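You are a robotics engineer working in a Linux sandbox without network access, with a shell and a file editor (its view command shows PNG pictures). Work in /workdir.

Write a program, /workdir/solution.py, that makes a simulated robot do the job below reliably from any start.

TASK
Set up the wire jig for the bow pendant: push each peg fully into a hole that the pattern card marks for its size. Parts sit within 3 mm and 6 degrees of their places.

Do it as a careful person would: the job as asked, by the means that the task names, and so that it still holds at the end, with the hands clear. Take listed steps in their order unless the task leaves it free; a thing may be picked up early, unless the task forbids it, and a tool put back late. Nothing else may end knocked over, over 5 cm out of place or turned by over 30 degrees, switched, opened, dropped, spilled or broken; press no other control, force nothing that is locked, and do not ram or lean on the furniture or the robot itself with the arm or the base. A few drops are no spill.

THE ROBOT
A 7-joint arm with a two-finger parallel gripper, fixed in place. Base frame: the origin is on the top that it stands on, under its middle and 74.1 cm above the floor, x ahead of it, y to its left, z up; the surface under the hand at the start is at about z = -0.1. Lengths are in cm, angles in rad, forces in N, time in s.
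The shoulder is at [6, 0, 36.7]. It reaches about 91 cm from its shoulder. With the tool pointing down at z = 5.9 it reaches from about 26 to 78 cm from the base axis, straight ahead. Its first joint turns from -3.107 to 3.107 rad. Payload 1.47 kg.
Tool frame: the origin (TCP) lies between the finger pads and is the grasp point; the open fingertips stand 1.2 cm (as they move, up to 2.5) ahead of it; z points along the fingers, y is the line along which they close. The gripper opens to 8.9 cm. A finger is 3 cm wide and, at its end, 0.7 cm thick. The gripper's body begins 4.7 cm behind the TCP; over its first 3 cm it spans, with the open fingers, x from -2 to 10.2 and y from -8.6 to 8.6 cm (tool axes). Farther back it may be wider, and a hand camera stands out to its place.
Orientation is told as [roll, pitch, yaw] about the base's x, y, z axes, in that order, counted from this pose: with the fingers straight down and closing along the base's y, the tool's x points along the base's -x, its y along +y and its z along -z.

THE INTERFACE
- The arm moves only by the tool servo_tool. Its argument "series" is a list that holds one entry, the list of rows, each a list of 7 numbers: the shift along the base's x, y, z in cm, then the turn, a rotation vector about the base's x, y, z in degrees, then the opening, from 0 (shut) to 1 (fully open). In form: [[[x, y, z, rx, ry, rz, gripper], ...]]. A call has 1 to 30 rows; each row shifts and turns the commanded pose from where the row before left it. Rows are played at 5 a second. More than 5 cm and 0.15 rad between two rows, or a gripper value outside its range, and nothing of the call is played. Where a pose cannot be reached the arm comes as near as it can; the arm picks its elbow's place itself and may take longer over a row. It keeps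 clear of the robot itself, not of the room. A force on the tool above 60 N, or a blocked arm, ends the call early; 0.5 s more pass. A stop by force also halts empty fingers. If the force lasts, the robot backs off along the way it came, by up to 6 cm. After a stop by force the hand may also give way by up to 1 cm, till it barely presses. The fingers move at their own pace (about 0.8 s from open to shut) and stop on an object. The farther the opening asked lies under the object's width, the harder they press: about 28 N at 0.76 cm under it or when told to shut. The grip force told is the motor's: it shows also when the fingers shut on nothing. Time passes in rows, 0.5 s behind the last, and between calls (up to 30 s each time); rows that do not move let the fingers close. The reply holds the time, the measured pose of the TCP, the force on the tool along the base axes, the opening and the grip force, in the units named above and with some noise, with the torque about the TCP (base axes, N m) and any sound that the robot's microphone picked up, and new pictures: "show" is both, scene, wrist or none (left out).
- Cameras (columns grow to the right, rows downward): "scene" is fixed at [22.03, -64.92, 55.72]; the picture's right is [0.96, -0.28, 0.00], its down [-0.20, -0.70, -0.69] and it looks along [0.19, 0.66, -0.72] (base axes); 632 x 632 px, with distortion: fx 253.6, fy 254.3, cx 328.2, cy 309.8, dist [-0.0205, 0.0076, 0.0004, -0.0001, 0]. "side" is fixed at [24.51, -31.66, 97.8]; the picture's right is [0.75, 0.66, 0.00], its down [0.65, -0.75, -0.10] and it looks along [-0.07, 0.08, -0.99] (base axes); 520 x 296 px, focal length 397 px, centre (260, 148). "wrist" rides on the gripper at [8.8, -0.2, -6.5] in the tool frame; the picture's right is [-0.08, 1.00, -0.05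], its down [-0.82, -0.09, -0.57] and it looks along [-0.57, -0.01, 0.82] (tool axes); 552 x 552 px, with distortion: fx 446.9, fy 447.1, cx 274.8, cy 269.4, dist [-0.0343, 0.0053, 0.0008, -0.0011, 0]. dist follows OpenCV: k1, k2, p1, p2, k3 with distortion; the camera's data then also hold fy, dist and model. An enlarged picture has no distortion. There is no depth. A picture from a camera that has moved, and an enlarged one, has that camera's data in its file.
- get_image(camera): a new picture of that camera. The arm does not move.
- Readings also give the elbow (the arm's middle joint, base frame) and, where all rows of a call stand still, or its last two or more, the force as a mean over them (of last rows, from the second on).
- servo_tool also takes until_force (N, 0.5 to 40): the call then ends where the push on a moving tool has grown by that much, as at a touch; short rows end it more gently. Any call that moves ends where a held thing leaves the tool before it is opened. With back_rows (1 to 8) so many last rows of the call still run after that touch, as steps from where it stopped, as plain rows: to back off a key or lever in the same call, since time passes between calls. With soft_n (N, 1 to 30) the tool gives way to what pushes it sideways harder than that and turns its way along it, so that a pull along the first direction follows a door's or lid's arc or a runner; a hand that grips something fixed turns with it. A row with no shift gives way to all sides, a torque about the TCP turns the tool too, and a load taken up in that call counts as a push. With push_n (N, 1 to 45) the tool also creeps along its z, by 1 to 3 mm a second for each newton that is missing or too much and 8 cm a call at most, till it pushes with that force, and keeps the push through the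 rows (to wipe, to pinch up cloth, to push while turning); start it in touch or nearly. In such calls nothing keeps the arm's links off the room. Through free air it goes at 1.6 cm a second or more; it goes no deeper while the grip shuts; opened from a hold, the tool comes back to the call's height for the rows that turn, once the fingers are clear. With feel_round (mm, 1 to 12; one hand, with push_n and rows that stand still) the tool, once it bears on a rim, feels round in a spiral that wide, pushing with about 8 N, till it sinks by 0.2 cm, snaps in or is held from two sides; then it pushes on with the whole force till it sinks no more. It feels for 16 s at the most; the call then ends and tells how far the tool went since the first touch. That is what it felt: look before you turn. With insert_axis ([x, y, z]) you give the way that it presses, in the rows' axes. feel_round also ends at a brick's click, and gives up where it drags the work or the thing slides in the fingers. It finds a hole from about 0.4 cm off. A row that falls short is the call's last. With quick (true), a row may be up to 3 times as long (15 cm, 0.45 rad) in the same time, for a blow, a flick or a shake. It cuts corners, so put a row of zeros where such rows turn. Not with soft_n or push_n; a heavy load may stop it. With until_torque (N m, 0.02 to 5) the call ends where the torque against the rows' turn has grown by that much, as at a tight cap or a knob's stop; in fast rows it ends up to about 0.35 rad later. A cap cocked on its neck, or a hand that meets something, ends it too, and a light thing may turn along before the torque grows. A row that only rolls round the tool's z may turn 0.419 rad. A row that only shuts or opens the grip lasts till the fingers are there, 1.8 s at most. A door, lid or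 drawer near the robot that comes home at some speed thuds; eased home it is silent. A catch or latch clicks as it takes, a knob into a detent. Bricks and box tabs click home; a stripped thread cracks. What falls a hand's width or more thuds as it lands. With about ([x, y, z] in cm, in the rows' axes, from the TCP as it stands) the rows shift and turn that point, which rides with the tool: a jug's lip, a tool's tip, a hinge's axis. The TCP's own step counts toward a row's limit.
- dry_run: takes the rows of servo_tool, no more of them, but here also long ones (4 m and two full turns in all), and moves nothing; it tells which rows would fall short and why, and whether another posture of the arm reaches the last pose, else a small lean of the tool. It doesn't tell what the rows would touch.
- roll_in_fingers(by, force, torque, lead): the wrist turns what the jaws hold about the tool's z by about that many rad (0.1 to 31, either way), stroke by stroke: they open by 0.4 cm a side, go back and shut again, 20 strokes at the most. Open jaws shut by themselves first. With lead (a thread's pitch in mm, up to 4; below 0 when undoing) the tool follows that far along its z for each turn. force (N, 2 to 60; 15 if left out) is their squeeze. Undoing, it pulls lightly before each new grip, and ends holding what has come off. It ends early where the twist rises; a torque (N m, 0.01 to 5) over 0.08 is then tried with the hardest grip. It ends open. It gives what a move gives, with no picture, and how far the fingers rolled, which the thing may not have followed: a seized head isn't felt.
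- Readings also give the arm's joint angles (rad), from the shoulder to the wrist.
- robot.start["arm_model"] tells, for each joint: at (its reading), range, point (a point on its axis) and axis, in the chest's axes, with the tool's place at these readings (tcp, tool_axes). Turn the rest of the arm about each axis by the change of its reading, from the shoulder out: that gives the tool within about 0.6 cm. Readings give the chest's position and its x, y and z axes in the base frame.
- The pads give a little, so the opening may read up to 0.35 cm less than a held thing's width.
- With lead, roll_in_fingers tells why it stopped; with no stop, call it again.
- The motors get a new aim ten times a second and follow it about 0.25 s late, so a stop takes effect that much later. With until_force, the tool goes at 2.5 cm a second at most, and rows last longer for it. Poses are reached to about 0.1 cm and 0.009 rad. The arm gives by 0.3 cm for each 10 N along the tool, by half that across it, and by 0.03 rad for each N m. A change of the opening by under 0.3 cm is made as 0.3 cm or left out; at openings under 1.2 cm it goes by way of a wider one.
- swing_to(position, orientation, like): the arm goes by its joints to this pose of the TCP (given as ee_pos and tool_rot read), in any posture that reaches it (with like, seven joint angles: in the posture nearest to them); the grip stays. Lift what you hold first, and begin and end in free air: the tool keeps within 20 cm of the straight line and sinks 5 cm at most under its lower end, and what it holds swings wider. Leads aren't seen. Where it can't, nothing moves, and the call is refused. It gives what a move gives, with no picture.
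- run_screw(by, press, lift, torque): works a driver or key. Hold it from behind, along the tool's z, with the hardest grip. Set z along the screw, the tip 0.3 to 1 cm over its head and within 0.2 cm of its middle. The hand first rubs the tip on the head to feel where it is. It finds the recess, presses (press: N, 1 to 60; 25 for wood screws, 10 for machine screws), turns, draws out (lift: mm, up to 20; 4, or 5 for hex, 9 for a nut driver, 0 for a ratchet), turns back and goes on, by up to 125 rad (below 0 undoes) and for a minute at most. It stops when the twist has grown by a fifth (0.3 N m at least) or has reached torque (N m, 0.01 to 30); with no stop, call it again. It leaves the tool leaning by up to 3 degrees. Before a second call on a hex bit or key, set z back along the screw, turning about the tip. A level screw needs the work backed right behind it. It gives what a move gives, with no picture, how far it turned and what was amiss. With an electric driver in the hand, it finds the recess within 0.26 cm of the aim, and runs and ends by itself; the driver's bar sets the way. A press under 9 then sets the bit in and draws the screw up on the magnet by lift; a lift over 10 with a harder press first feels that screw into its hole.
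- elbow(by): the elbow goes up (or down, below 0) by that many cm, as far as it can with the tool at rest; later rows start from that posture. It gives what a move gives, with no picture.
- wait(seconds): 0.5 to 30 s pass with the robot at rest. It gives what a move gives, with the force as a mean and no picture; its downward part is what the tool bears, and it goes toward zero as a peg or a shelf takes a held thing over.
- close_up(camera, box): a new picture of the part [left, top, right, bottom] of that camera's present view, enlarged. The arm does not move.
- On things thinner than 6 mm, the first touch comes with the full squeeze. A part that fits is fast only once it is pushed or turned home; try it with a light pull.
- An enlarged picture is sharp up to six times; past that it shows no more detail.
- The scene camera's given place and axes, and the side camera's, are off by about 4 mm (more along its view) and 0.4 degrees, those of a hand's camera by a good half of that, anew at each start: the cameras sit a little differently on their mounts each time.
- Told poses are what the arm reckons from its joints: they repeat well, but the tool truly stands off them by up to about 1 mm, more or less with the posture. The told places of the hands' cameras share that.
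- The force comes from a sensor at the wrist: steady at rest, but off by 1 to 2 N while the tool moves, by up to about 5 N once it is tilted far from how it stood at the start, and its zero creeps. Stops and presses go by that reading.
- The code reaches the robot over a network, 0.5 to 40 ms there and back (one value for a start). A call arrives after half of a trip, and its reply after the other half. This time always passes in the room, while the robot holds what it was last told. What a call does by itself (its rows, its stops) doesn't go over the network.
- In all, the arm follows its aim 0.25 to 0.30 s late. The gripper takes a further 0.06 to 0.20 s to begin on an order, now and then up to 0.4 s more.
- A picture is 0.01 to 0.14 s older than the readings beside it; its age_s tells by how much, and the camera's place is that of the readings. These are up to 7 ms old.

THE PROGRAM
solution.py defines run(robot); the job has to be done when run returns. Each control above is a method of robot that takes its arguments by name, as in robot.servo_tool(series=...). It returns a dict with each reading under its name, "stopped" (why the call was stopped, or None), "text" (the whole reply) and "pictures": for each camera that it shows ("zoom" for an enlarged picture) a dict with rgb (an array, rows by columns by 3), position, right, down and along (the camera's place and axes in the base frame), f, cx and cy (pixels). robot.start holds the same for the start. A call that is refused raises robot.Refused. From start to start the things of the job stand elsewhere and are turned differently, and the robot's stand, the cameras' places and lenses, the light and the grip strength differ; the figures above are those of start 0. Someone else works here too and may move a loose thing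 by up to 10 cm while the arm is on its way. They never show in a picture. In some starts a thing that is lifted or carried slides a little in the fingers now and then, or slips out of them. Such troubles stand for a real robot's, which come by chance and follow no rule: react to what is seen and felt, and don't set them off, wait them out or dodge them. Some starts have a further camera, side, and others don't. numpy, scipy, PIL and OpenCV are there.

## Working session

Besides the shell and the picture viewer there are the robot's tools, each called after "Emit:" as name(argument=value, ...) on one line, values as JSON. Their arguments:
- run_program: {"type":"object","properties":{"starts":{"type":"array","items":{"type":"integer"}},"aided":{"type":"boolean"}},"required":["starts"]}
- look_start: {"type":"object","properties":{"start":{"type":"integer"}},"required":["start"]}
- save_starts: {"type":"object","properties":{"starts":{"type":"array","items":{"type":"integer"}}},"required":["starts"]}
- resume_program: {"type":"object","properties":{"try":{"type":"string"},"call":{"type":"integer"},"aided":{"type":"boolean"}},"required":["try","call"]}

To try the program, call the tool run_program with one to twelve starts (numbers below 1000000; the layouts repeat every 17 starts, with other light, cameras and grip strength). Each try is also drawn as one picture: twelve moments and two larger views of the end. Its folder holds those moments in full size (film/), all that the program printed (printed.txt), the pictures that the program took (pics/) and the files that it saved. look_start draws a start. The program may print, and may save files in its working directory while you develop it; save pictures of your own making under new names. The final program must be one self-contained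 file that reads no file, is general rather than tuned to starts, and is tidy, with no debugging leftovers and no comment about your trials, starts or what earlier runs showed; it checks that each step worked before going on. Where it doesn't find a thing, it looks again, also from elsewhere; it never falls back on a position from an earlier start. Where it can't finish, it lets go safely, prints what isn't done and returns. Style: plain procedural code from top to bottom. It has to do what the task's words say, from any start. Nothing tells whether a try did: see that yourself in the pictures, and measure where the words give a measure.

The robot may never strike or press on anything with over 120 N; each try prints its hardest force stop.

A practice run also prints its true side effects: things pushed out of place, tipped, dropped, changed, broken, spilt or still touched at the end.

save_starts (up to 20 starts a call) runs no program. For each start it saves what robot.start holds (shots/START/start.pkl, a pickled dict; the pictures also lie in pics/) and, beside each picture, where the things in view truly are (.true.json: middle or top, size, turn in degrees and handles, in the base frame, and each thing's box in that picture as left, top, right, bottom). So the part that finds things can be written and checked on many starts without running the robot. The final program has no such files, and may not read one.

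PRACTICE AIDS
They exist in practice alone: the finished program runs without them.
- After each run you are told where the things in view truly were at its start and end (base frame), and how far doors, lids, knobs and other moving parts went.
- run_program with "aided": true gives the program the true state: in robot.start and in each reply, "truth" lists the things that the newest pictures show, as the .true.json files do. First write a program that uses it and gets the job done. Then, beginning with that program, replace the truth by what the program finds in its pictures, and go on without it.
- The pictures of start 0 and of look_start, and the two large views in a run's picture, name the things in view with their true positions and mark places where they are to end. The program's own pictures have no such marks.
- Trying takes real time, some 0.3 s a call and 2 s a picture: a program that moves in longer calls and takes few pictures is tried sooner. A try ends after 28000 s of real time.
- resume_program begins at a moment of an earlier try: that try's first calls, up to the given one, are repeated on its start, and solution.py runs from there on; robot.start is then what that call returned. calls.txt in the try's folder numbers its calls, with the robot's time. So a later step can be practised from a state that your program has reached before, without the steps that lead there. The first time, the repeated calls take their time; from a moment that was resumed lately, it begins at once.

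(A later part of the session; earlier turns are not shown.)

View /workdir/m.png

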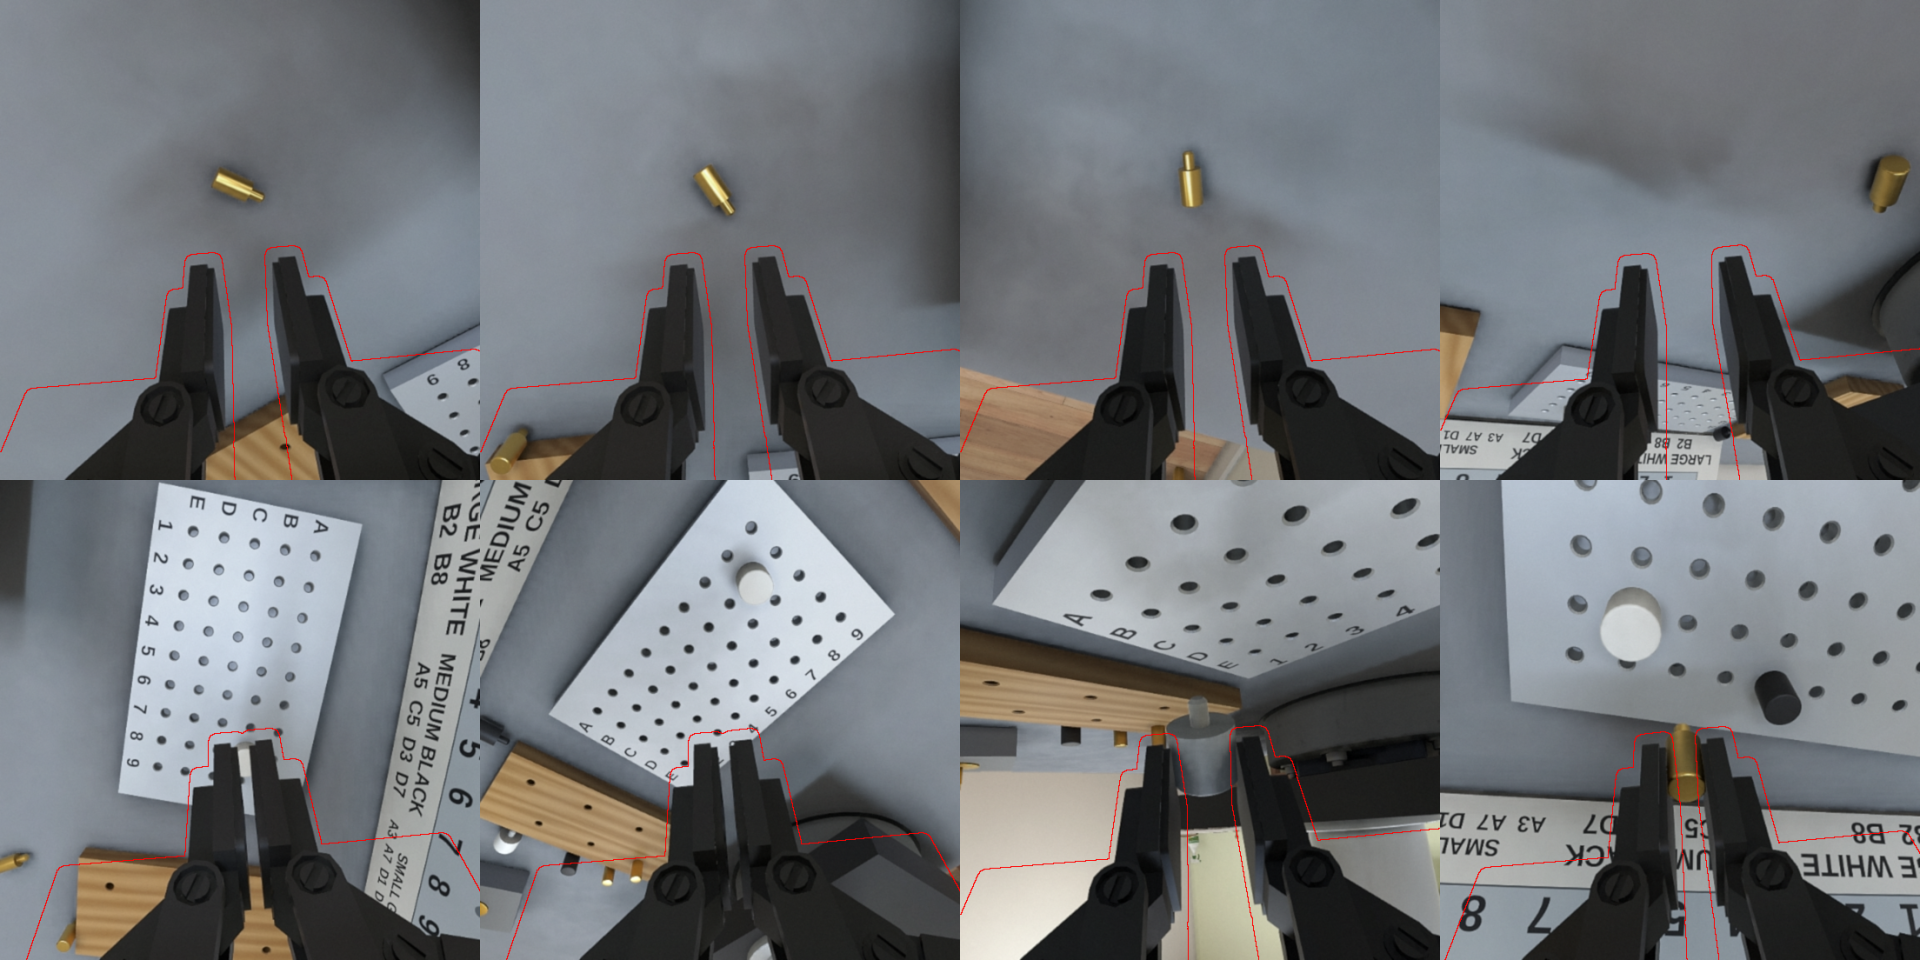

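```bash
cd /workdir; ls; wc -l src/*.py dev/*.py; cat mk.sh lg.sh; cat src/p0_head.py src/p1_arm.py
```

```text
dev
dump.py
lg.sh
m.png
m2.png
m_scene.png
m_wrist.png
mk.sh
mont.py
pics
runs
shots
solution.py
src
start0
t.py
t2.py
t3.py
  131 src/p0_head.py
  263 src/p1_arm.py
  115 src/p2_cam.py
  215 src/p3_grid.py
   75 src/p4_jig.py
  301 src/p5_see.py
  184 src/p6_plan.py
  104 src/p7_survey.py
  239 src/p8_act.py
   74 dev/base.py
   32 dev/collect.py
   20 dev/e1.py
   30 dev/e2.py
   32 dev/e3.py
   11 dev/e4.py
   18 dev/geo.py
   27 dev/hooks.py
   44 dev/off.py
   23 dev/pegtest.py
 1938 total
#!/bin/sh
# usage: mk.sh [dev file]
cat src/p*.py dev/hooks.py $@ > solution.py
#!/bin/sh
# usage: lg.sh rundir [pattern to drop]
sed 's/  */ /g; s/\[ /[/g; s/ \]/]/g; s/\(\.[0-9][0-9]\)[0-9]*/\1/g' $1/log.txt | grep -Ev "box|loose|as was asked| plate [0-9]${2:+|$2}"
"""Set up the wire jig: put every peg into a hole that the pattern card marks for its size.

Lengths are in cm, angles in rad, forces in N; places are in the base frame.
"""
import itertools
import math
from types import SimpleNamespace as Record

import cv2
import numpy as np
from scipy.optimize import least_squares
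from scipy.spatial.transform import Rotation

UP = np.array([0.0, 0.0, 1.0])
TOOL_DOWN = np.diag([-1.0, 1.0, -1.0])

# Elbow up, with the wrist turned outward or, to get close to the base, inward.
POSTURES = np.array([[0, 0.3, 0, 2.0, 0, 0.7, 0], [0, 0.3, 0, 2.6, 2.7, -0.3, 0]])

# The gripper.
FULL_WIDTH = 8.87
PAD_HALF = 1.5
PAD_END = 2.52
HOVER = 5.0  # height over a grip from which the hand comes straight down
LET_GO = 0.6  # how far the fingers open to leave a peg

# The kit's proportions. Its real size is these times world.scale, which is measured.
SMALL, MEDIUM, LARGE = range(3)
SIZE_NAMES = ("small", "medium", "large")
HEAD_RADII = (0.6, 0.8, 1.1)
HEAD_LENGTH = 2.0
PIN_RADIUS = 0.3
PIN_LENGTH = 0.9
PITCH = 2.2
PLATE_SIZE = np.array([23.1, 14.45, 1.6])
BLOCK_SIZE = np.array([19.5, 9.65, 1.8])
ANVIL_SIZES = np.outer([0.92, 0.96, 1.0, 1.04, 1.08], [9.0, 9.0, 2.7])
CARD_PITCH = 3.4
CARD_SLOPE = math.radians(60)
CARD_HEIGHT = 27.0

# The hole grid in pitches from its middle: columns 1 to 9 along x, rows A to E down y.
HOLE_NAMES = [row + str(column) for row in "ABCDE" for column in range(1, 10)]
GRID = np.array([[x, y, 0.0] for y in range(2, -3, -1) for x in range(-4, 5)])

# Where to look for pegs, from the plate's middle along the bench and toward the card.
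SURVEY_RINGS = (
    np.array([(-14, -10), (-25, -12), (-36, -8), (-36, 7), (-25, 10), (-14, 9),
              (14, 9), (25, 10), (36, 7), (36, -8), (25, -12), (14, -10)]),
    np.array([(0, 10), (0, -22), (-15, -24), (-30, -24), (-46, -16), (-50, -3), (-48, 12),
              (48, 12), (50, -3), (46, -16), (30, -24), (15, -24)]))

# All ways to change five numbers by one step, for the searches that fit an outline.
NUDGES = np.array(list(itertools.product((0.0, -1.0, 1.0), repeat=5)))
# The pieces of a cylinder's outline; those that run across its own body count less.
OUTLINE_WEIGHTS = np.repeat([1.0, 0.3, 1.0], [8, 8, 20])

arm = Record()
world = Record()


# ---------------------------------------------------------------- geometry

def norm(v):
    return np.linalg.norm(v, axis=-1)


def unit(v):
    return v / np.maximum(norm(v), 1e-9)[..., None]


def turn(vector):
    return Rotation.from_rotvec(vector).as_matrix()


def turn_between(first, second):
    """The rotation vector that takes the first axes to the second."""
    return Rotation.from_matrix(second @ np.swapaxes(first, -1, -2)).as_rotvec()


def turn_onto(first, second):
    """The least turn that takes one direction to another."""
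    hinge = np.cross(first, second)
    return turn(unit(hinge) * math.atan2(norm(hinge), first @ second))


def yawed(yaw, slope=0.0):
    return turn([0, 0, yaw]) @ turn([slope, 0, 0])


def heading(angle):
    return np.stack([np.cos(angle), np.sin(angle), np.zeros_like(angle)], -1)


def circle(count):
    return np.arange(count) * 2 * math.pi / count


def lattice(*values):
    return np.array(list(itertools.product(*values)), float)


def box(centre, half, axes=np.eye(3), is_round=False):
    """A box, or with is_round a cylinder about the third of its axes."""
    return Record(centre=np.array(centre, float), half=np.array(half, float), axes=axes,
                  is_round=is_round)


def corners(solid):
    return solid.centre + (lattice((-1, 1), (-1, 1), (-1, 1)) * solid.half) @ solid.axes.T


def distance_to(solid, points):
    local = np.abs((points - solid.centre) @ solid.axes)
    if solid.is_round:
        local[..., 0] = local[..., 1] = np.hypot(local[..., 0], local[..., 1])
    over = (local - solid.half)[..., int(solid.is_round):]
    return norm(np.maximum(over, 0)) + np.minimum(over.max(-1), 0)


def hidden(points, eye, solids):
    """Which of the points lie behind one of the boxes, as seen from the eye."""
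    result = np.zeros(np.broadcast(points, eye).shape[:-1], bool)
    for solid in solids:
        start = (points - solid.centre) @ solid.axes
        way = (eye - points) @ solid.axes + 1e-9
        low, high = (-solid.half - start) / way, (solid.half - start) / way
        enter, leave = np.minimum(low, high).max(-1), np.maximum(low, high).min(-1)
        result |= (enter < leave) & (leave > 0) & (enter < 1)
    return result


# ---------------------------------------------------------------- the arm and what it may hit

def set_up_arm(robot):
    start = robot.start
    model, chest = start["arm_model"], np.array(start["chest position"])
    arm.robot = robot
    arm.rest = np.array(model["at"])
    arm.limits = np.array(model["range"]) + [0.16, -0.16]
    arm.limits[1, 0] = -0.6  # the elbow stays over the stand, as a wall may be close behind
    arm.limits[3] = 0.62, model["range"][3][1] - 0.05  # it may fold, but is never quite straight
    arm.pivots = np.array(model["point"]) + chest
    arm.hinges = unit(np.array(model["axis"]))
    arm.rest_position = np.array(model["tcp"]) + chest
    arm.rest_axes = np.array(model["tool_axes"]).T
    arm.opening = FULL_WIDTH
    arm.held = None
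    take_readings(start)
    camera = start["pictures"]["wrist"]
    arm.lens = (camera["position"] - arm.position) @ arm.axes
    arm.lens_axes = arm.axes.T @ np.array([camera["right"], camera["down"], camera["along"]]).T
    arm.lens_shift, arm.lens_turn = np.zeros(3), np.eye(3)


def take_readings(reply):
    arm.position = np.array(reply["ee_pos"], float)
    arm.axes = Rotation.from_euler("xyz", reply["tool_rot"]).as_matrix() @ TOOL_DOWN
    arm.joints = np.array(reply["joint angles"], float)
    arm.width = reply["gripper_width"]
    arm.force = np.array(reply.get("mean force", reply["wrist_force"]), float)
    return reply


def forward(joints):
    """Tool places, tool axes, joint places and joint axes for rows of joint angles."""
    spin, shift = np.tile(np.eye(3), (len(joints), 1, 1)), np.zeros((len(joints), 3))
    pivots, hinges = [], []
    for pivot, hinge, angles in zip(arm.pivots, arm.hinges, (joints - arm.rest).T):
        pivots.append(spin @ pivot + shift)
        hinges.append(spin @ hinge)
        spin = spin @ turn(angles[:, None] * hinge)
        shift = pivots[-1] - spin @ pivot
    return (spin @ arm.rest_position + shift, spin @ arm.rest_axes,
            np.stack(pivots, 1), np.stack(hinges, 1))


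def inverse(positions, axes, near=None, posture=POSTURES[0]):
    """Joint angles for rows of tool poses, in that posture or near given ones, and which fit."""
    joints = np.array(np.broadcast_to(posture if near is None else near, (len(positions), 7)))
    if near is None:
        wrist = positions - 24.7 * axes[:, :, 2] - arm.pivots[0]
        joints[:, 0] = np.arctan2(wrist[:, 1], wrist[:, 0])
        left = np.swapaxes(forward(joints)[1], 1, 2) @ axes
        joints[:, 6] = np.arctan2(left[:, 1, 0] - left[:, 0, 1], left[:, 0, 0] + left[:, 1, 1])
    for _ in range(30):
        ease = np.tile([1, 1, 0.3, 1, 0.7, 1, 1], (len(joints), 1))
        ease[(joints[..., None] == arm.limits).any(-1)] = 0.1
        reached, reached_axes, pivots, hinges = forward(joints)
        error = np.hstack([(positions - reached) / 30, turn_between(reached_axes, axes)])
        effect = np.dstack([np.cross(hinges, reached[:, None] - pivots) / 30, hinges])
        effect = effect * ease[..., None]
        damped = np.swapaxes(effect, 1, 2) @ effect + 5e-4 * np.eye(6)
        step = (effect @ np.linalg.solve(damped, error[..., None]))[..., 0] * ease
        joints += step / np.maximum(1, np.abs(step).max(1, keepdims=True) / 0.4)
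        joints[:, :6] = np.clip(joints[:, :6], *arm.limits[:6].T)
    if near is None:
        joints[:, 6] = (joints[:, 6] + math.pi) % (2 * math.pi) - math.pi
    within = np.abs(joints[:, 6]) < arm.limits[6, 1]
    return np.clip(joints, *arm.limits.T), within & (norm(error) < 0.002)


def finger_boxes(width):
    """Pads and their backing in the tool frame; the fingers draw back as they open."""
    end = PAD_END - 5.87 + math.sqrt(5.87 ** 2 - (width / 2 - 0.8) ** 2)
    return [part for side in (-1, 1) for part in (
        box([0, side * (width / 2 + 0.35), end - 2.0], [PAD_HALF, 0.35, 2.0]),
        box([0, side * (width / 2 + 1.0), end - 2.4], [0.9, 0.3, 1.6]))]


def finger_balls(width, spacing=0.5):
    """Points on the fingers, as rows of x, y, z and a radius of nought."""
    points = []
    for part in finger_boxes(width):
        along_x, along_z = (np.linspace(-h, h, int(2 * h / spacing) + 2) for h in part.half[::2])
        points.append(part.centre + lattice(along_x, (-part.half[1], part.half[1]), along_z))
    return np.pad(np.vstack(points), ((0, 0), (0, 1)))


def hand_balls(width):
    """Balls (x, y, z, radius) that cover the links, the body, the wrist and the camera."""
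    balls = [[x, side * (width / 2 + out), z + width / 12, 1.3] for x in (-0.7, 0.7)
             for side in (-1, 1) for out, z in ((0.9, -2.4), (2.5, -3.8), (4.3, -4.9))]
    balls += [[0, y, z, radius] for y in (-3.8, 0, 3.8) for z, radius in ((-6.5, 3.1), (-9.5, 3.6))]
    balls += [[0, 0, -13, 5.2], [0, 0, -17, 6], [0, 0, -22, 5.5], [0, 0, -27, 6]]
    balls += [[-4, 0, -8.8, 2.8], [-4, 0, -11, 2.8], [6.3, 0, -10.5, 2.0]]
    balls += [[*(arm.lens - 1.3 * arm.lens_axes[:, 2]), 3.2]]
    return np.array(balls)


def stand_solids():
    """The robot's own stand: slab, foot, column and camera pole."""
    return [box([0.2, 4.2, 8.4], [14, 17.5, 1.8]), box([0, 0, 3], [14, 14, 4], is_round=True),
            box([6, 0, 26], [7, 7, 17], is_round=True),
            box([-10, 17, 60], [4.5, 4.5, 55], is_round=True)]


def card_solids():
    """The card with its prop, the wall and shelves behind it, and walls to either side."""
    card = world.card
    if card is None:
        return [box([0, 0, 0], [200, 200, CARD_HEIGHT])]
    level = yawed(card.yaw)
    half = np.array([6.2, 4.45, 2.5]) * card.pitch
    robot_at = (arm.pivots[0] - world.plate.middle) @ level[:, 0]
    sides = [box(world.plate.middle + side * (max(52, side * robot_at + 19) + 20) * level[:, 0],
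                 [20, 90, 120], level) for side in (-1, 1)]
    return [box(card.middle + card.axes @ [0, -0.25 * card.pitch, -half[2]], half, card.axes),
            box(card.middle + level @ [0, 30, 0], [90, 20, 120], level),
            box(card.middle + level @ [0, 10, 85], [90, 25, 30], level)] + sides


def plate_solid():
    half = PLATE_SIZE * world.scale / 2
    return box(world.plate.middle - half[2] * UP, half, world.plate.axes)


def obstacles(but=None):
    solids = stand_solids() + card_solids() + world.blocks + world.clutter
    if world.plate is not None:
        solids.append(plate_solid())
    for peg in world.loose + [seated(hole) for hole in world.placed]:
        if peg is not but:
            solids += peg_solids(peg)
    return solids + [box([0, 0, world.table - 50], [200, 200, 50])]


def gap_of(points, radii, solids, enough=4.0):
    """The least gap between each row of balls and the solids, counted up to enough."""
    gap = np.full(len(points), enough)
    middle = points.mean(1)
    spread = (norm(points - middle[:, None]) + radii).max(1)
    for solid in solids:
        near = distance_to(solid, middle) - spread < gap
        if near.any():
            gap[near] = np.minimum(gap[near], (distance_to(solid, points[near]) - radii).min(1))
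    return gap


def tool_gap(balls, positions, axes, solids):
    return gap_of(positions[:, None] + balls[:, :3] @ np.swapaxes(axes, -1, -2), balls[:, 3], solids)


def body_gap(joints, width, solids):
    """The least gap of the hand's body and the forearm to the solids and to each other."""
    positions, axes, pivots, _ = forward(joints)
    balls = hand_balls(width)
    hand = positions[:, None] + balls[:, :3] @ np.swapaxes(axes, 1, 2)
    shares = np.linspace(0, 1, 7)[:, None]
    forearm = pivots[:, 3:4] * (1 - shares) + pivots[:, 4:5] * shares
    return np.min([gap_of(hand, balls[:, 3], solids), gap_of(forearm, 7.0, solids),
                   norm(forearm - hand[:, -1:]).min(1) - 9.0], 0)


# ---------------------------------------------------------------- moving

def play(rows, **options):
    series = [[[float(v) for v in row] + [float(arm.opening / FULL_WIDTH)] for row in rows]]
    return take_readings(arm.robot.servo_tool(series=series, **options))


def rest(rows=1, **options):
    return play([np.zeros(6)] * rows, **options)


def set_opening(width):
    if width != arm.opening:
        arm.opening = width
        rest(3)


def move_by(shift, spin=np.zeros(3), step=2.0, **options):
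    """Move the tool in a straight line; tell whether the move ran to its end."""
    count = max(math.ceil(norm(shift) / step), math.ceil(norm(spin) / 0.1), 1)
    count = min(count, 30)
    return not play([np.r_[shift, np.degrees(spin)] / count] * count, **options)["stopped"]


def move_to(position, axes, **options):
    return move_by(position - arm.position, turn_between(arm.axes, axes), **options)


def settle(position, axes):
    """Close in on a pose until the tool is within a fraction of a millimetre of it."""
    for _ in range(4):
        if norm((position - arm.position) * [1, 1, 0.5]) < 0.035:
            break
        move_to(position, axes)
    return norm(position - arm.position) < 0.2


def way_is_clear(first, second, solids):
    """Whether a move by the joints keeps well clear, or as clear as it is at its ends."""
    shares = np.linspace(0, 1, 6 + int(np.abs(second - first).max() / 0.04))
    joints = first + shares[:, None] * (second - first)
    positions, axes, _, _ = forward(joints)
    tips = finger_balls(arm.width, 1.5)
    if arm.held is not None:
        tips = np.vstack([tips, [*arm.held.middle, 2.0]])
    for gap, wanted in ((tool_gap(tips, positions, axes, solids), 2.5),
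                        (body_gap(joints, arm.width, solids), 1.5)):
        from_ends = np.minimum(gap[0] + 4 * shares, gap[-1] + 4 * (1 - shares)) - 0.3
        if (gap < np.minimum(wanted, from_ends)).any():
            return False
    return True


def plan_way(goal):
    """Joint angles to pass on the way to the goal: direct, or raised at either end."""
    solids = obstacles() + [box([0, 0, world.table], [200, 200, 2.2])]
    if way_is_clear(arm.joints, goal, solids):
        return [goal]
    ends = np.array([arm.joints, goal])
    positions, axes, _, _ = forward(ends)
    outward = (positions - arm.pivots[0]) * [1, 1, 0]
    to_mid_reach = 36 * unit(outward) - outward
    for lift, share in ((4, 0), (8, 0.1), (13, 0.2), (19, 0.4), (26, 0.6), (34, 1.0)):
        raised = positions + share * to_mid_reach
        raised[:, 2] = np.minimum(raised[:, 2] + lift, 38)
        first, second = inverse(raised, axes, ends)[0]
        for stops in ([first], [second], [(first + second) / 2], [first, second]):
            way = [arm.joints] + stops + [goal]
            if all(way_is_clear(a, b, solids) for a, b in zip(way, way[1:])):
                return way[1:]
    return None


def swing(goal, position=None, axes=None):
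    """Go by the joints to a posture, ending on the exact pose if one is given."""
    pieces = 1 + int(np.abs(goal - arm.joints)[:6].max() / 0.9)
    stops = np.linspace(arm.joints, goal, pieces + 1)[1:]
    positions, all_axes, _, _ = forward(stops)
    if position is not None:
        positions[-1], all_axes[-1] = position, axes
    for stop, place, place_axes in zip(stops, positions, all_axes):
        angles = Rotation.from_matrix(place_axes @ TOOL_DOWN).as_euler("xyz")
        try:
            reply = arm.robot.swing_to(position=place.tolist(), orientation=angles.tolist(),
                                       like=stop.tolist())
        except arm.robot.Refused:
            trace("REFUSED", sys.exc_info()[1], stop.round(2), arm.joints)  # DEV
            return False
        if take_readings(reply)["stopped"]:
            trace("SWING STOPPED", reply["stopped"])  # DEV
            return False
        if np.abs(arm.joints - stop).max() > 0.3: trace("posture off", stop.round(2), arm.joints)  # DEV
    return norm(arm.position - positions[-1]) < 0.5


def travel(position, axes, joints):
    """Take the tool through free air to a pose; tell whether it got there."""
    way = plan_way(joints)
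    return way is not None and all(map(swing, way[:-1])) and swing(joints, position, axes)
```

```bash
cd /workdir; cat src/p2_cam.py src/p3_grid.py src/p4_jig.py
```

```text
# ---------------------------------------------------------------- the hand camera

def eye_of(shot):
    """A picture's camera place and axes, with the mount's measured error taken out."""
    return shot.position + shot.axes @ arm.lens_shift, shot.axes @ arm.lens_turn


def project(shot, points):
    eye, axes = eye_of(shot)
    local = (points - eye) @ axes
    depth = np.maximum(local[..., 2], 0.3)
    x, y = local[..., 0] / depth, local[..., 1] / depth
    k1, k2, p1, p2 = shot.dist[:4]
    r2 = np.minimum(x * x + y * y, 1.6)
    bulge = 1 + k1 * r2 + k2 * r2 * r2
    bent = np.stack([x * bulge + 2 * p1 * x * y + p2 * (r2 + 2 * x * x),
                     y * bulge + 2 * p2 * x * y + p1 * (r2 + 2 * y * y)], -1)
    return bent * shot.focal + shot.centre


def sample(image, pixels):
    """The image's values at the pixels; nought outside it."""
    flat = np.clip(pixels, -9, 9999).reshape(-1, 2).astype(np.float32)
    padded = np.pad(flat, ((0, 256 - len(flat) % 256), (0, 0))).reshape(-1, 256, 2)
    values = cv2.remap(image, padded, None, cv2.INTER_LINEAR)
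    return values.reshape(-1, *image.shape[2:])[:len(flat)].reshape(
        pixels.shape[:-1] + image.shape[2:])


def in_view(shot, pixels):
    return sample(shot.clear, pixels) > 0.99


def blur(image, sigma):
    return cv2.GaussianBlur(image, (0, 0), sigma)


def paint(image, shot, points, value, margin=0):
    """Fill the outline that the points have in the picture."""
    pixels = np.clip(project(shot, points), -2e4, 2e4)
    hull = cv2.convexHull(np.round(pixels).astype(np.int32))
    cv2.fillConvexPoly(image, hull, value)
    if margin:
        cv2.polylines(image, [hull], True, value, 2 * margin)


def edge_field(colour):
    """For each pixel the doubled angle of its edge, as a vector that is longest on the edge."""
    dx, dy = (cv2.Scharr(colour, -1, *order, scale=1 / 32) for order in ((1, 0), (0, 1)))
    field = np.dstack([(dy * dy - dx * dx).sum(2), -2 * (dx * dy).sum(2)])
    power = (dx * dx + dy * dy).sum(2) + 1e-9
    ridge = power / cv2.dilate(power, np.ones((3, 3), np.uint8))
    return field * ((0.6 + 0.4 * ridge) / (power + 4 * np.median(power) + 1e-4))[..., None]


def make_shot(picture):
    shot = Record(position=np.array(picture["position"]),
                  axes=np.array([picture["right"], picture["down"], picture["along"]]).T,
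                  focal=np.array([picture["f"], picture.get("fy", picture["f"])]),
                  centre=np.array([picture["cx"], picture["cy"]]),
                  dist=picture.get("dist", np.zeros(5)))
    shot.tool_axes = shot.axes @ arm.lens_axes.T
    shot.tool = shot.position - shot.tool_axes @ arm.lens
    shot.colour = np.log(blur(picture["rgb"].astype(np.float32), 0.7) + 12)
    shot.grey = shot.colour.mean(2)
    shot.edges = edge_field(shot.colour)
    shot.clear = np.ones(shot.grey.shape, np.float32)
    links = [box([0, side * (arm.width / 2 + 2), -3.3], [PAD_HALF, 2, 1.6]) for side in (-1, 1)]
    for part in finger_boxes(arm.width) + links:
        paint(shot.clear, shot, shot.tool + corners(part) @ shot.tool_axes.T, 0, 8)
    shot.usual = np.median(shot.colour[shot.clear > 0][::50], axis=0)
    return shot


def take_shot():
    picture = rest(show="wrist")["pictures"]["wrist"]
    keep(picture)  # DEV
    return make_shot(picture)


def look_at(target, distance, along=-UP, fussiness=6.0):
    """Take a picture of the target from about that distance, looking about that way."""
    axes = np.array([turn([0, 0, yaw]) @ turn([0, tilt, 0]) @ TOOL_DOWN
                     for yaw in circle(24) for tilt in (-0.5, -0.25, 0, 0.2, 0.4)] * 3)
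    distances = np.repeat([1, 1.2, 1.5], len(axes) // 3) * distance
    sight = axes @ arm.lens_axes @ unit(np.array([0, -0.12, 1]))
    eyes = target - distances[:, None] * sight
    positions = eyes - axes @ arm.lens
    joints, fits = inverse(positions, axes)
    solids = obstacles()
    fits &= body_gap(joints, arm.width, solids) > 1.5
    fits &= tool_gap(finger_balls(arm.width, 1.5), positions, axes, solids) > 3.5
    if world.card is not None:
        fits &= ~hidden(target + UP, eyes, stand_solids()[:1] + card_solids()[:1])
    cost = (fussiness * norm(sight - unit(along)) + 5 * distances / distance
            + np.abs(joints - arm.joints) @ [0.2, 0.2, 0.2, 0.2, 0.4, 0.2, 0.15])
    for index in [i for i in np.argsort(cost) if fits[i]][:6]:
        if travel(positions[index], axes[index], joints[index]):
            return take_shot()
    return None


def look_around():
    """Pictures all round the hand, from above everything that stands on the table."""
    outward = arm.position - arm.pivots[0]
    facing = math.atan2(outward[1], outward[0])
    if arm.joints[1] > 0.1:
        swing(np.array([facing - arm.joints[2], 0, arm.joints[2], 1.95, 0, 1.25, arm.joints[6]]))
    for angle in (facing, facing - math.copysign(0.6, facing)):
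        side = math.copysign(1, arm.joints[6])
        for roll in (2.8, 2.1, 1.4, -2.8, -2.1, -1.4, -0.7, 0.0, 0.7):
            if swing(np.array([angle, -0.42, 0, 2.35, 0, 1.21, side * roll])):
                yield take_shot()


# ---------------------------------------------------------------- the plate and the card

def flat_points(middle, axes, half, step):
    """A raster of points on the plane through middle that the first two axes span."""
    x, y = np.meshgrid(*(np.arange(-h, h + step / 2, step) for h in half))
    return middle + x[..., None] * axes[:, 0] + y[..., None] * axes[:, 1]


def peaks(values, reach, least):
    """Rows and columns of the local maxima of at least that height, highest first."""
    tops = cv2.dilate(values, np.ones((2 * reach + 1, 2 * reach + 1), np.uint8))
    rows, columns = np.nonzero((values == tops) & (values > least))
    order = np.argsort(-values[rows, columns])
    return rows[order], columns[order]


def dark_spots(shot, middle, axes, half, pitch):
    """Small dark spots on a plane, in pitches along its axes."""
    points = flat_points(middle, axes, half, pitch / 16)
    pixels = project(shot, points)
    grey = blur(sample(shot.grey * shot.clear, pixels), 1.1)
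    ring = np.min([np.roll(grey, np.round(5 * way[:2]).astype(int), (0, 1))
                   for way in heading(circle(12))], 0)
    depth = blur(np.maximum(ring - grey, 0), 1.2) * in_view(shot, pixels)
    return ((points[peaks(depth, 5, 0.04)] - middle) @ axes)[:400, :2] / pitch


def warp(homography, points):
    return cv2.perspectiveTransform(points[..., :2].reshape(-1, 1, 2).astype(float),
                                    homography).reshape(points.shape[:-1] + (2,))


def grow_lattice(spots, seed):
    """The square lattice through one spot: its homography, its spots and their cells."""
    offsets = spots - spots[seed]
    near = offsets[np.abs(norm(offsets) - 1) < 0.25]
    pairs = [(a, b) for a in near for b in near if np.linalg.det(unit(np.array([a, b]))) > 0.96]
    if len(near) < 3 or not pairs:
        return None
    homography = np.vstack([np.column_stack([*pairs[0], spots[seed]]), [0, 0, 1]])
    for reach in (1.5, 2.5, 4.5, 9.5, 9.5):
        places = warp(np.linalg.inv(homography), spots)
        cells = np.round(places)
        members = (norm(places - cells) < 0.13) & (np.abs(cells).max(1) < reach)
        if members.sum() < min(4 * reach, 18):
            return None
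        homography = cv2.findHomography(cells[members], spots[members])[0]
        if homography is None or np.linalg.cond(homography) > 1e7:
            return None
    return homography, members, cells[members]


def best_window(shot, to_pixels, cells):
    """Which 9 by 5 cells of a lattice are the grid: dots inside, labels along two sides."""
    def patches(places, half):
        pixels = to_pixels(places[..., None, :] + lattice(*[np.linspace(-half, half, 7)] * 2))
        grey = sample(shot.grey, pixels)
        return grey - grey.mean(-1, keepdims=True), in_view(shot, pixels).all(-1)

    dot = np.median(patches(cells, 0.24)[0], axis=0)
    rim = np.array([(x, -3) for x in range(-4, 5)] + [(-5, y) for y in range(-2, 3)])
    layout = np.vstack([GRID[:, :2], rim, -rim])
    counts = [len(GRID), len(rim), len(rim)]
    worth = np.repeat([[1, -1, 0], [-1, -1, 0.5], [-1, 0.5, -0.5]], counts, axis=0)
    ranked = []
    for quarter, x, y in lattice(range(4), range(-5, 6), range(-5, 6)):
        spin = yawed(quarter * math.pi / 2)[:2, :2]
        if (np.abs((cells - (x, y)) @ spin) < (4.5, 2.5)).all(1).sum() < max(16, 0.6 * len(cells)):
            continue
        grey, seen = patches(layout @ spin.T + (x, y), 0.24)
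        ink = patches(np.clip(layout, (-4.87, -2.9), (4.87, 2.9)) @ spin.T + (x, y), 0.17)[0]
        is_blank = np.ptp(ink, axis=1) < 0.25 * np.ptp(dot)
        is_blank[:len(GRID)] &= np.ptp(grey[:len(GRID)], axis=1) < 0.25 * np.ptp(dot)
        kind = np.where(is_blank, 1, np.where(unit(grey) @ unit(dot) > 0.72, 0, 2))
        ranked.append((worth[np.arange(len(kind)), kind] @ seen, GRID[:, :2] @ spin.T + (x, y)))
    ranked.sort(key=lambda entry: -entry[0])
    if not ranked or ranked[0][0] < 16 or (ranked[1:] and ranked[0][0] - ranked[1][0] < 4):
        return None
    return ranked[0][1]


def find_grid(shot, middle, axes, half, pitch):
    """Pixels of the 9 by 5 dots of a labelled grid that lies near the given plane, or None."""
    def to_pixels(cells):
        return project(shot, middle + pitch * warp(homography, cells) @ axes[:, :2].T)

    spots = dark_spots(shot, middle, axes, half, pitch)
    used = np.zeros(len(spots), bool)
    for seed in range(len(spots)):
        grown = None if used[seed] else grow_lattice(spots, seed)
        if grown is not None:
            homography, members, cells = grown
            used |= members
            window = best_window(shot, to_pixels, cells)
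            if window is not None:
                return to_pixels(window)
    return None


def grid_record(numbers, slope=0.0):
    x, y, z, yaw, pitch = numbers
    grid = Record(middle=np.array([x, y, z]), yaw=yaw, pitch=pitch, slope=slope,
                  axes=yawed(yaw, slope))
    grid.holes = grid.middle + pitch * GRID @ grid.axes.T
    return grid


def fit_grid(guess, sightings, free):
    """Fit the free ones of x, y, z, yaw and pitch to rows of (shot, which dots, pixels)."""
    numbers = np.array([*guess.middle, guess.yaw, guess.pitch])

    def misses(values):
        numbers[free] = values
        holes = grid_record(numbers, guess.slope).holes
        return np.concatenate([(project(shot, holes[which]) - pixels).ravel()
                               for shot, which, pixels in sightings])

    numbers[free] = least_squares(misses, numbers[free], loss="soft_l1", f_scale=0.5).x
    return grid_record(numbers, guess.slope)


def sight_dots(shot, grid):
    """The exact middles of those dots that show about where the grid has them."""
    offsets = flat_points(np.zeros(3), grid.axes, (0.3, 0.3), 0.025).reshape(-1, 3)
    inner, ring = offsets[norm(offsets) < 0.24], offsets[np.abs(norm(offsets) - 0.28) < 0.02]
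    places = grid.holes.copy()
    for _ in range(4):
        ring_pixels = project(shot, places[:, None] + grid.pitch * ring)
        around = sample(shot.grey, ring_pixels)
        grey = sample(shot.grey, project(shot, places[:, None] + grid.pitch * inner))
        dark = np.median(around, axis=1)[:, None] - grey
        full = np.clip(0.5 * np.percentile(dark, 80, axis=1), 0.08, 0.4)[:, None]
        weight = np.clip(1.5 * dark / full - 0.5, 0, 1)
        places += grid.pitch * (weight @ inner) / (weight.sum(1)[:, None] + 1)
    good = (in_view(shot, ring_pixels).all(1) & (around.std(1) < 0.07)
            & (np.abs(weight.mean(1) - 0.45) < 0.3) & (norm(places - grid.holes) < 0.25 * grid.pitch))
    return shot, good, project(shot, places[good])


def find_plate(shot):
    """The plate anywhere in the picture, or None. Its height and pitch are kept once known."""
    known = world.plate
    height, pitch = (1.2, 0.97 * PITCH) if known is None else (known.middle[2], known.pitch)
    eye, axes = eye_of(shot)
    reach = (eye[2] - height) / max(-axes[2, 2], 0.6)
    middle = np.r_[(eye + reach * axes[:, 2])[:2], height]
    pixels = find_grid(shot, middle, np.eye(3), (reach, reach), pitch)
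    if pixels is None:
        return None
    free = [0, 1, 2, 3] if known is None else [0, 1, 3]
    plate = min((fit_grid(grid_record([*middle, yaw, pitch]), [(shot, slice(None), pixels)], [0, 1, 3])
                 for yaw in circle(3)), key=lambda p: norm(project(shot, p.holes) - pixels).sum())
    plate = fit_grid(plate, [(shot, slice(None), pixels)], free)
    sighting = sight_dots(shot, plate)
    if sighting[1].sum() < 12 or abs(plate.middle[2] - height) > 5:
        return None
    return fit_grid(plate, [sighting], free)


def calibrate(shots, felt_height=None):
    """From views of the plate from all sides: its exact place and size, and the camera's mount."""
    plates = [(shot, find_plate(shot)) for shot in shots]
    sightings = [sight_dots(shot, plate) for shot, plate in plates if plate is not None]
    if len(sightings) < 4:
        return False

    def misses(values):
        arm.lens_shift, arm.lens_turn = values[5:8], turn(values[8:])
        world.plate = grid_record(values[:5])
        off_height = 0 if felt_height is None else (values[2] - felt_height) / 0.003
        return np.concatenate([(project(shot, world.plate.holes[which]) - pixels).ravel()
                               for shot, which, pixels in sightings]
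                              + [values[5:8] / 0.3, values[8:] / 0.005, [off_height]])

    guess = np.r_[world.plate.middle, world.plate.yaw, world.plate.pitch, np.zeros(6)]
    left = np.abs(misses(least_squares(misses, guess, loss="soft_l1", x_scale="jac").x))
    trace("calibrated", len(sightings), round(np.percentile(left, 90), 2), arm.lens_shift, np.degrees(turn_between(np.eye(3), arm.lens_turn)), world.plate.middle, round(world.plate.pitch / PITCH, 3))  # DEV
    if np.percentile(left, 90) > 1.3:
        misses(guess)
        return False
    world.scale = world.plate.pitch / PITCH
    world.table = world.plate.middle[2] - PLATE_SIZE[2] * world.scale
    return True


def find_card(shot, guess):
    pixels = find_grid(shot, guess.middle, guess.axes, (40, 24), CARD_PITCH)
    if pixels is None:
        return None
    card = fit_grid(guess, [(shot, slice(None), pixels)], [0, 1, 2, 3])
    return card if np.median(norm(project(shot, card.holes) - pixels)) < 3 else None


def read_pattern(shot, card):
    """The size marked for each hole: gold is small, black is medium and white is large."""
    def colour_at(radius):
        ring = radius * card.pitch * heading(circle(24)) @ card.axes.T
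        return np.median(sample(shot.colour, project(shot, card.holes[:, None] + ring)), axis=1)

    if not in_view(shot, project(shot, card.holes)).all():
        return {}
    paper = colour_at(0.62)
    mark = colour_at(0.2) - paper
    outline = np.min([colour_at(r).mean(1) for r in (0.46, 0.48, 0.5, 0.52)], 0) - paper.mean(1)
    pattern = {}
    for hole, (red, green, blue) in enumerate(mark):
        if red - blue > 0.35:
            pattern[hole] = SMALL
        elif green < -0.4:
            pattern[hole] = MEDIUM
        elif green - outline[hole] > 0.1:
            pattern[hole] = LARGE
    return pattern



# ---------------------------------------------------------------- getting to know the jig

def bench_axes():
    """The level directions along the row of things, and from the robot toward the card."""
    across = world.plate.axes[:, 1]
    back = across * np.sign(across @ (world.plate.middle - arm.pivots[0]))
    return np.cross(back, UP), back


def locate_plate():
    for shot in look_around():
        world.plate = find_plate(shot)
        if world.plate is not None:
            world.table = world.plate.middle[2] - PLATE_SIZE[2]
            return True
    return False


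def read_card():
    """Look at the card until two views agree on the pattern."""
    side, back = bench_axes()
    guess = grid_record([*(world.plate.middle + 22 * back + 12 * UP),
                         math.atan2(side[1], side[0]), CARD_PITCH], CARD_SLOPE)
    patterns = []
    for distance, slant, shift in ((42, 0.25, 0), (42, -0.25, 0), (48, 0, 0), (46, 0.5, 8),
                                   (46, -0.5, -8), (36, 0, 0), (54, 0.2, 0), (54, -0.2, 0)):
        shot = look_at(guess.middle - UP + shift * side, distance, back - 0.9 * UP + slant * side)
        card = shot and find_card(shot, guess)
        if card is not None:
            guess, pattern = card, read_pattern(shot, card)
            if pattern and pattern in patterns:
                world.card, world.pattern = card, pattern
                return True
            patterns.append(pattern)
    return False


def feel_plate_height():
    """Touch the plate's top with the fingertips, as the camera tells depth less well."""
    set_opening(1.6)
    axes = np.array([yawed(yaw) @ TOOL_DOWN for yaw in circle(12)])
    for offset in ((0, 0, 0), (-6, 0, 0), (6, 0, 0)):
        spot = world.plate.middle + world.plate.axes @ offset
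        above = spot + (PAD_END + 7) * UP
        joints, fits = inverse(np.tile(above, (len(axes), 1)), axes)
        fits &= body_gap(inverse(np.tile(above - 7 * UP, (len(axes), 1)), axes, joints)[0],
                         arm.width, stand_solids() + card_solids()) > 1.5
        best = np.argmin(norm(joints - arm.joints) + 100 * ~fits)
        if not (fits[best] and travel(above, axes[best], joints[best])):
            continue
        touched = move_by(-5.5 * UP, until_force=6) and not move_by(-3 * UP, step=0.1, until_force=3)
        height = arm.position[2] - PAD_END
        trace("felt", touched, height, spot[2], arm.force)  # DEV
        move_to(above, axes[best])
        if touched and abs(height - spot[2]) < 1.2:
            return height
    return None


def measure_jig():
    """Find the plate's exact place, height and size, and with them the camera's mount."""
    side, back = bench_axes()
    shots, measured = [], False
    for angle, distance in zip(circle(8)[[0, 2, 4, 6, 1, 3, 5, 7]], itertools.cycle((20, 27))):
        along = 0.55 * (math.cos(angle) * back + math.sin(angle) * side) - UP
        shots += filter(None, [look_at(world.plate.middle, distance, along)])
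        measured = len(shots) >= 4 and calibrate(shots)
        if measured:
            break
    height = feel_plate_height() if measured else None
    set_opening(FULL_WIDTH)
    world.shots = shots
    return height is not None and calibrate(shots, height)
```

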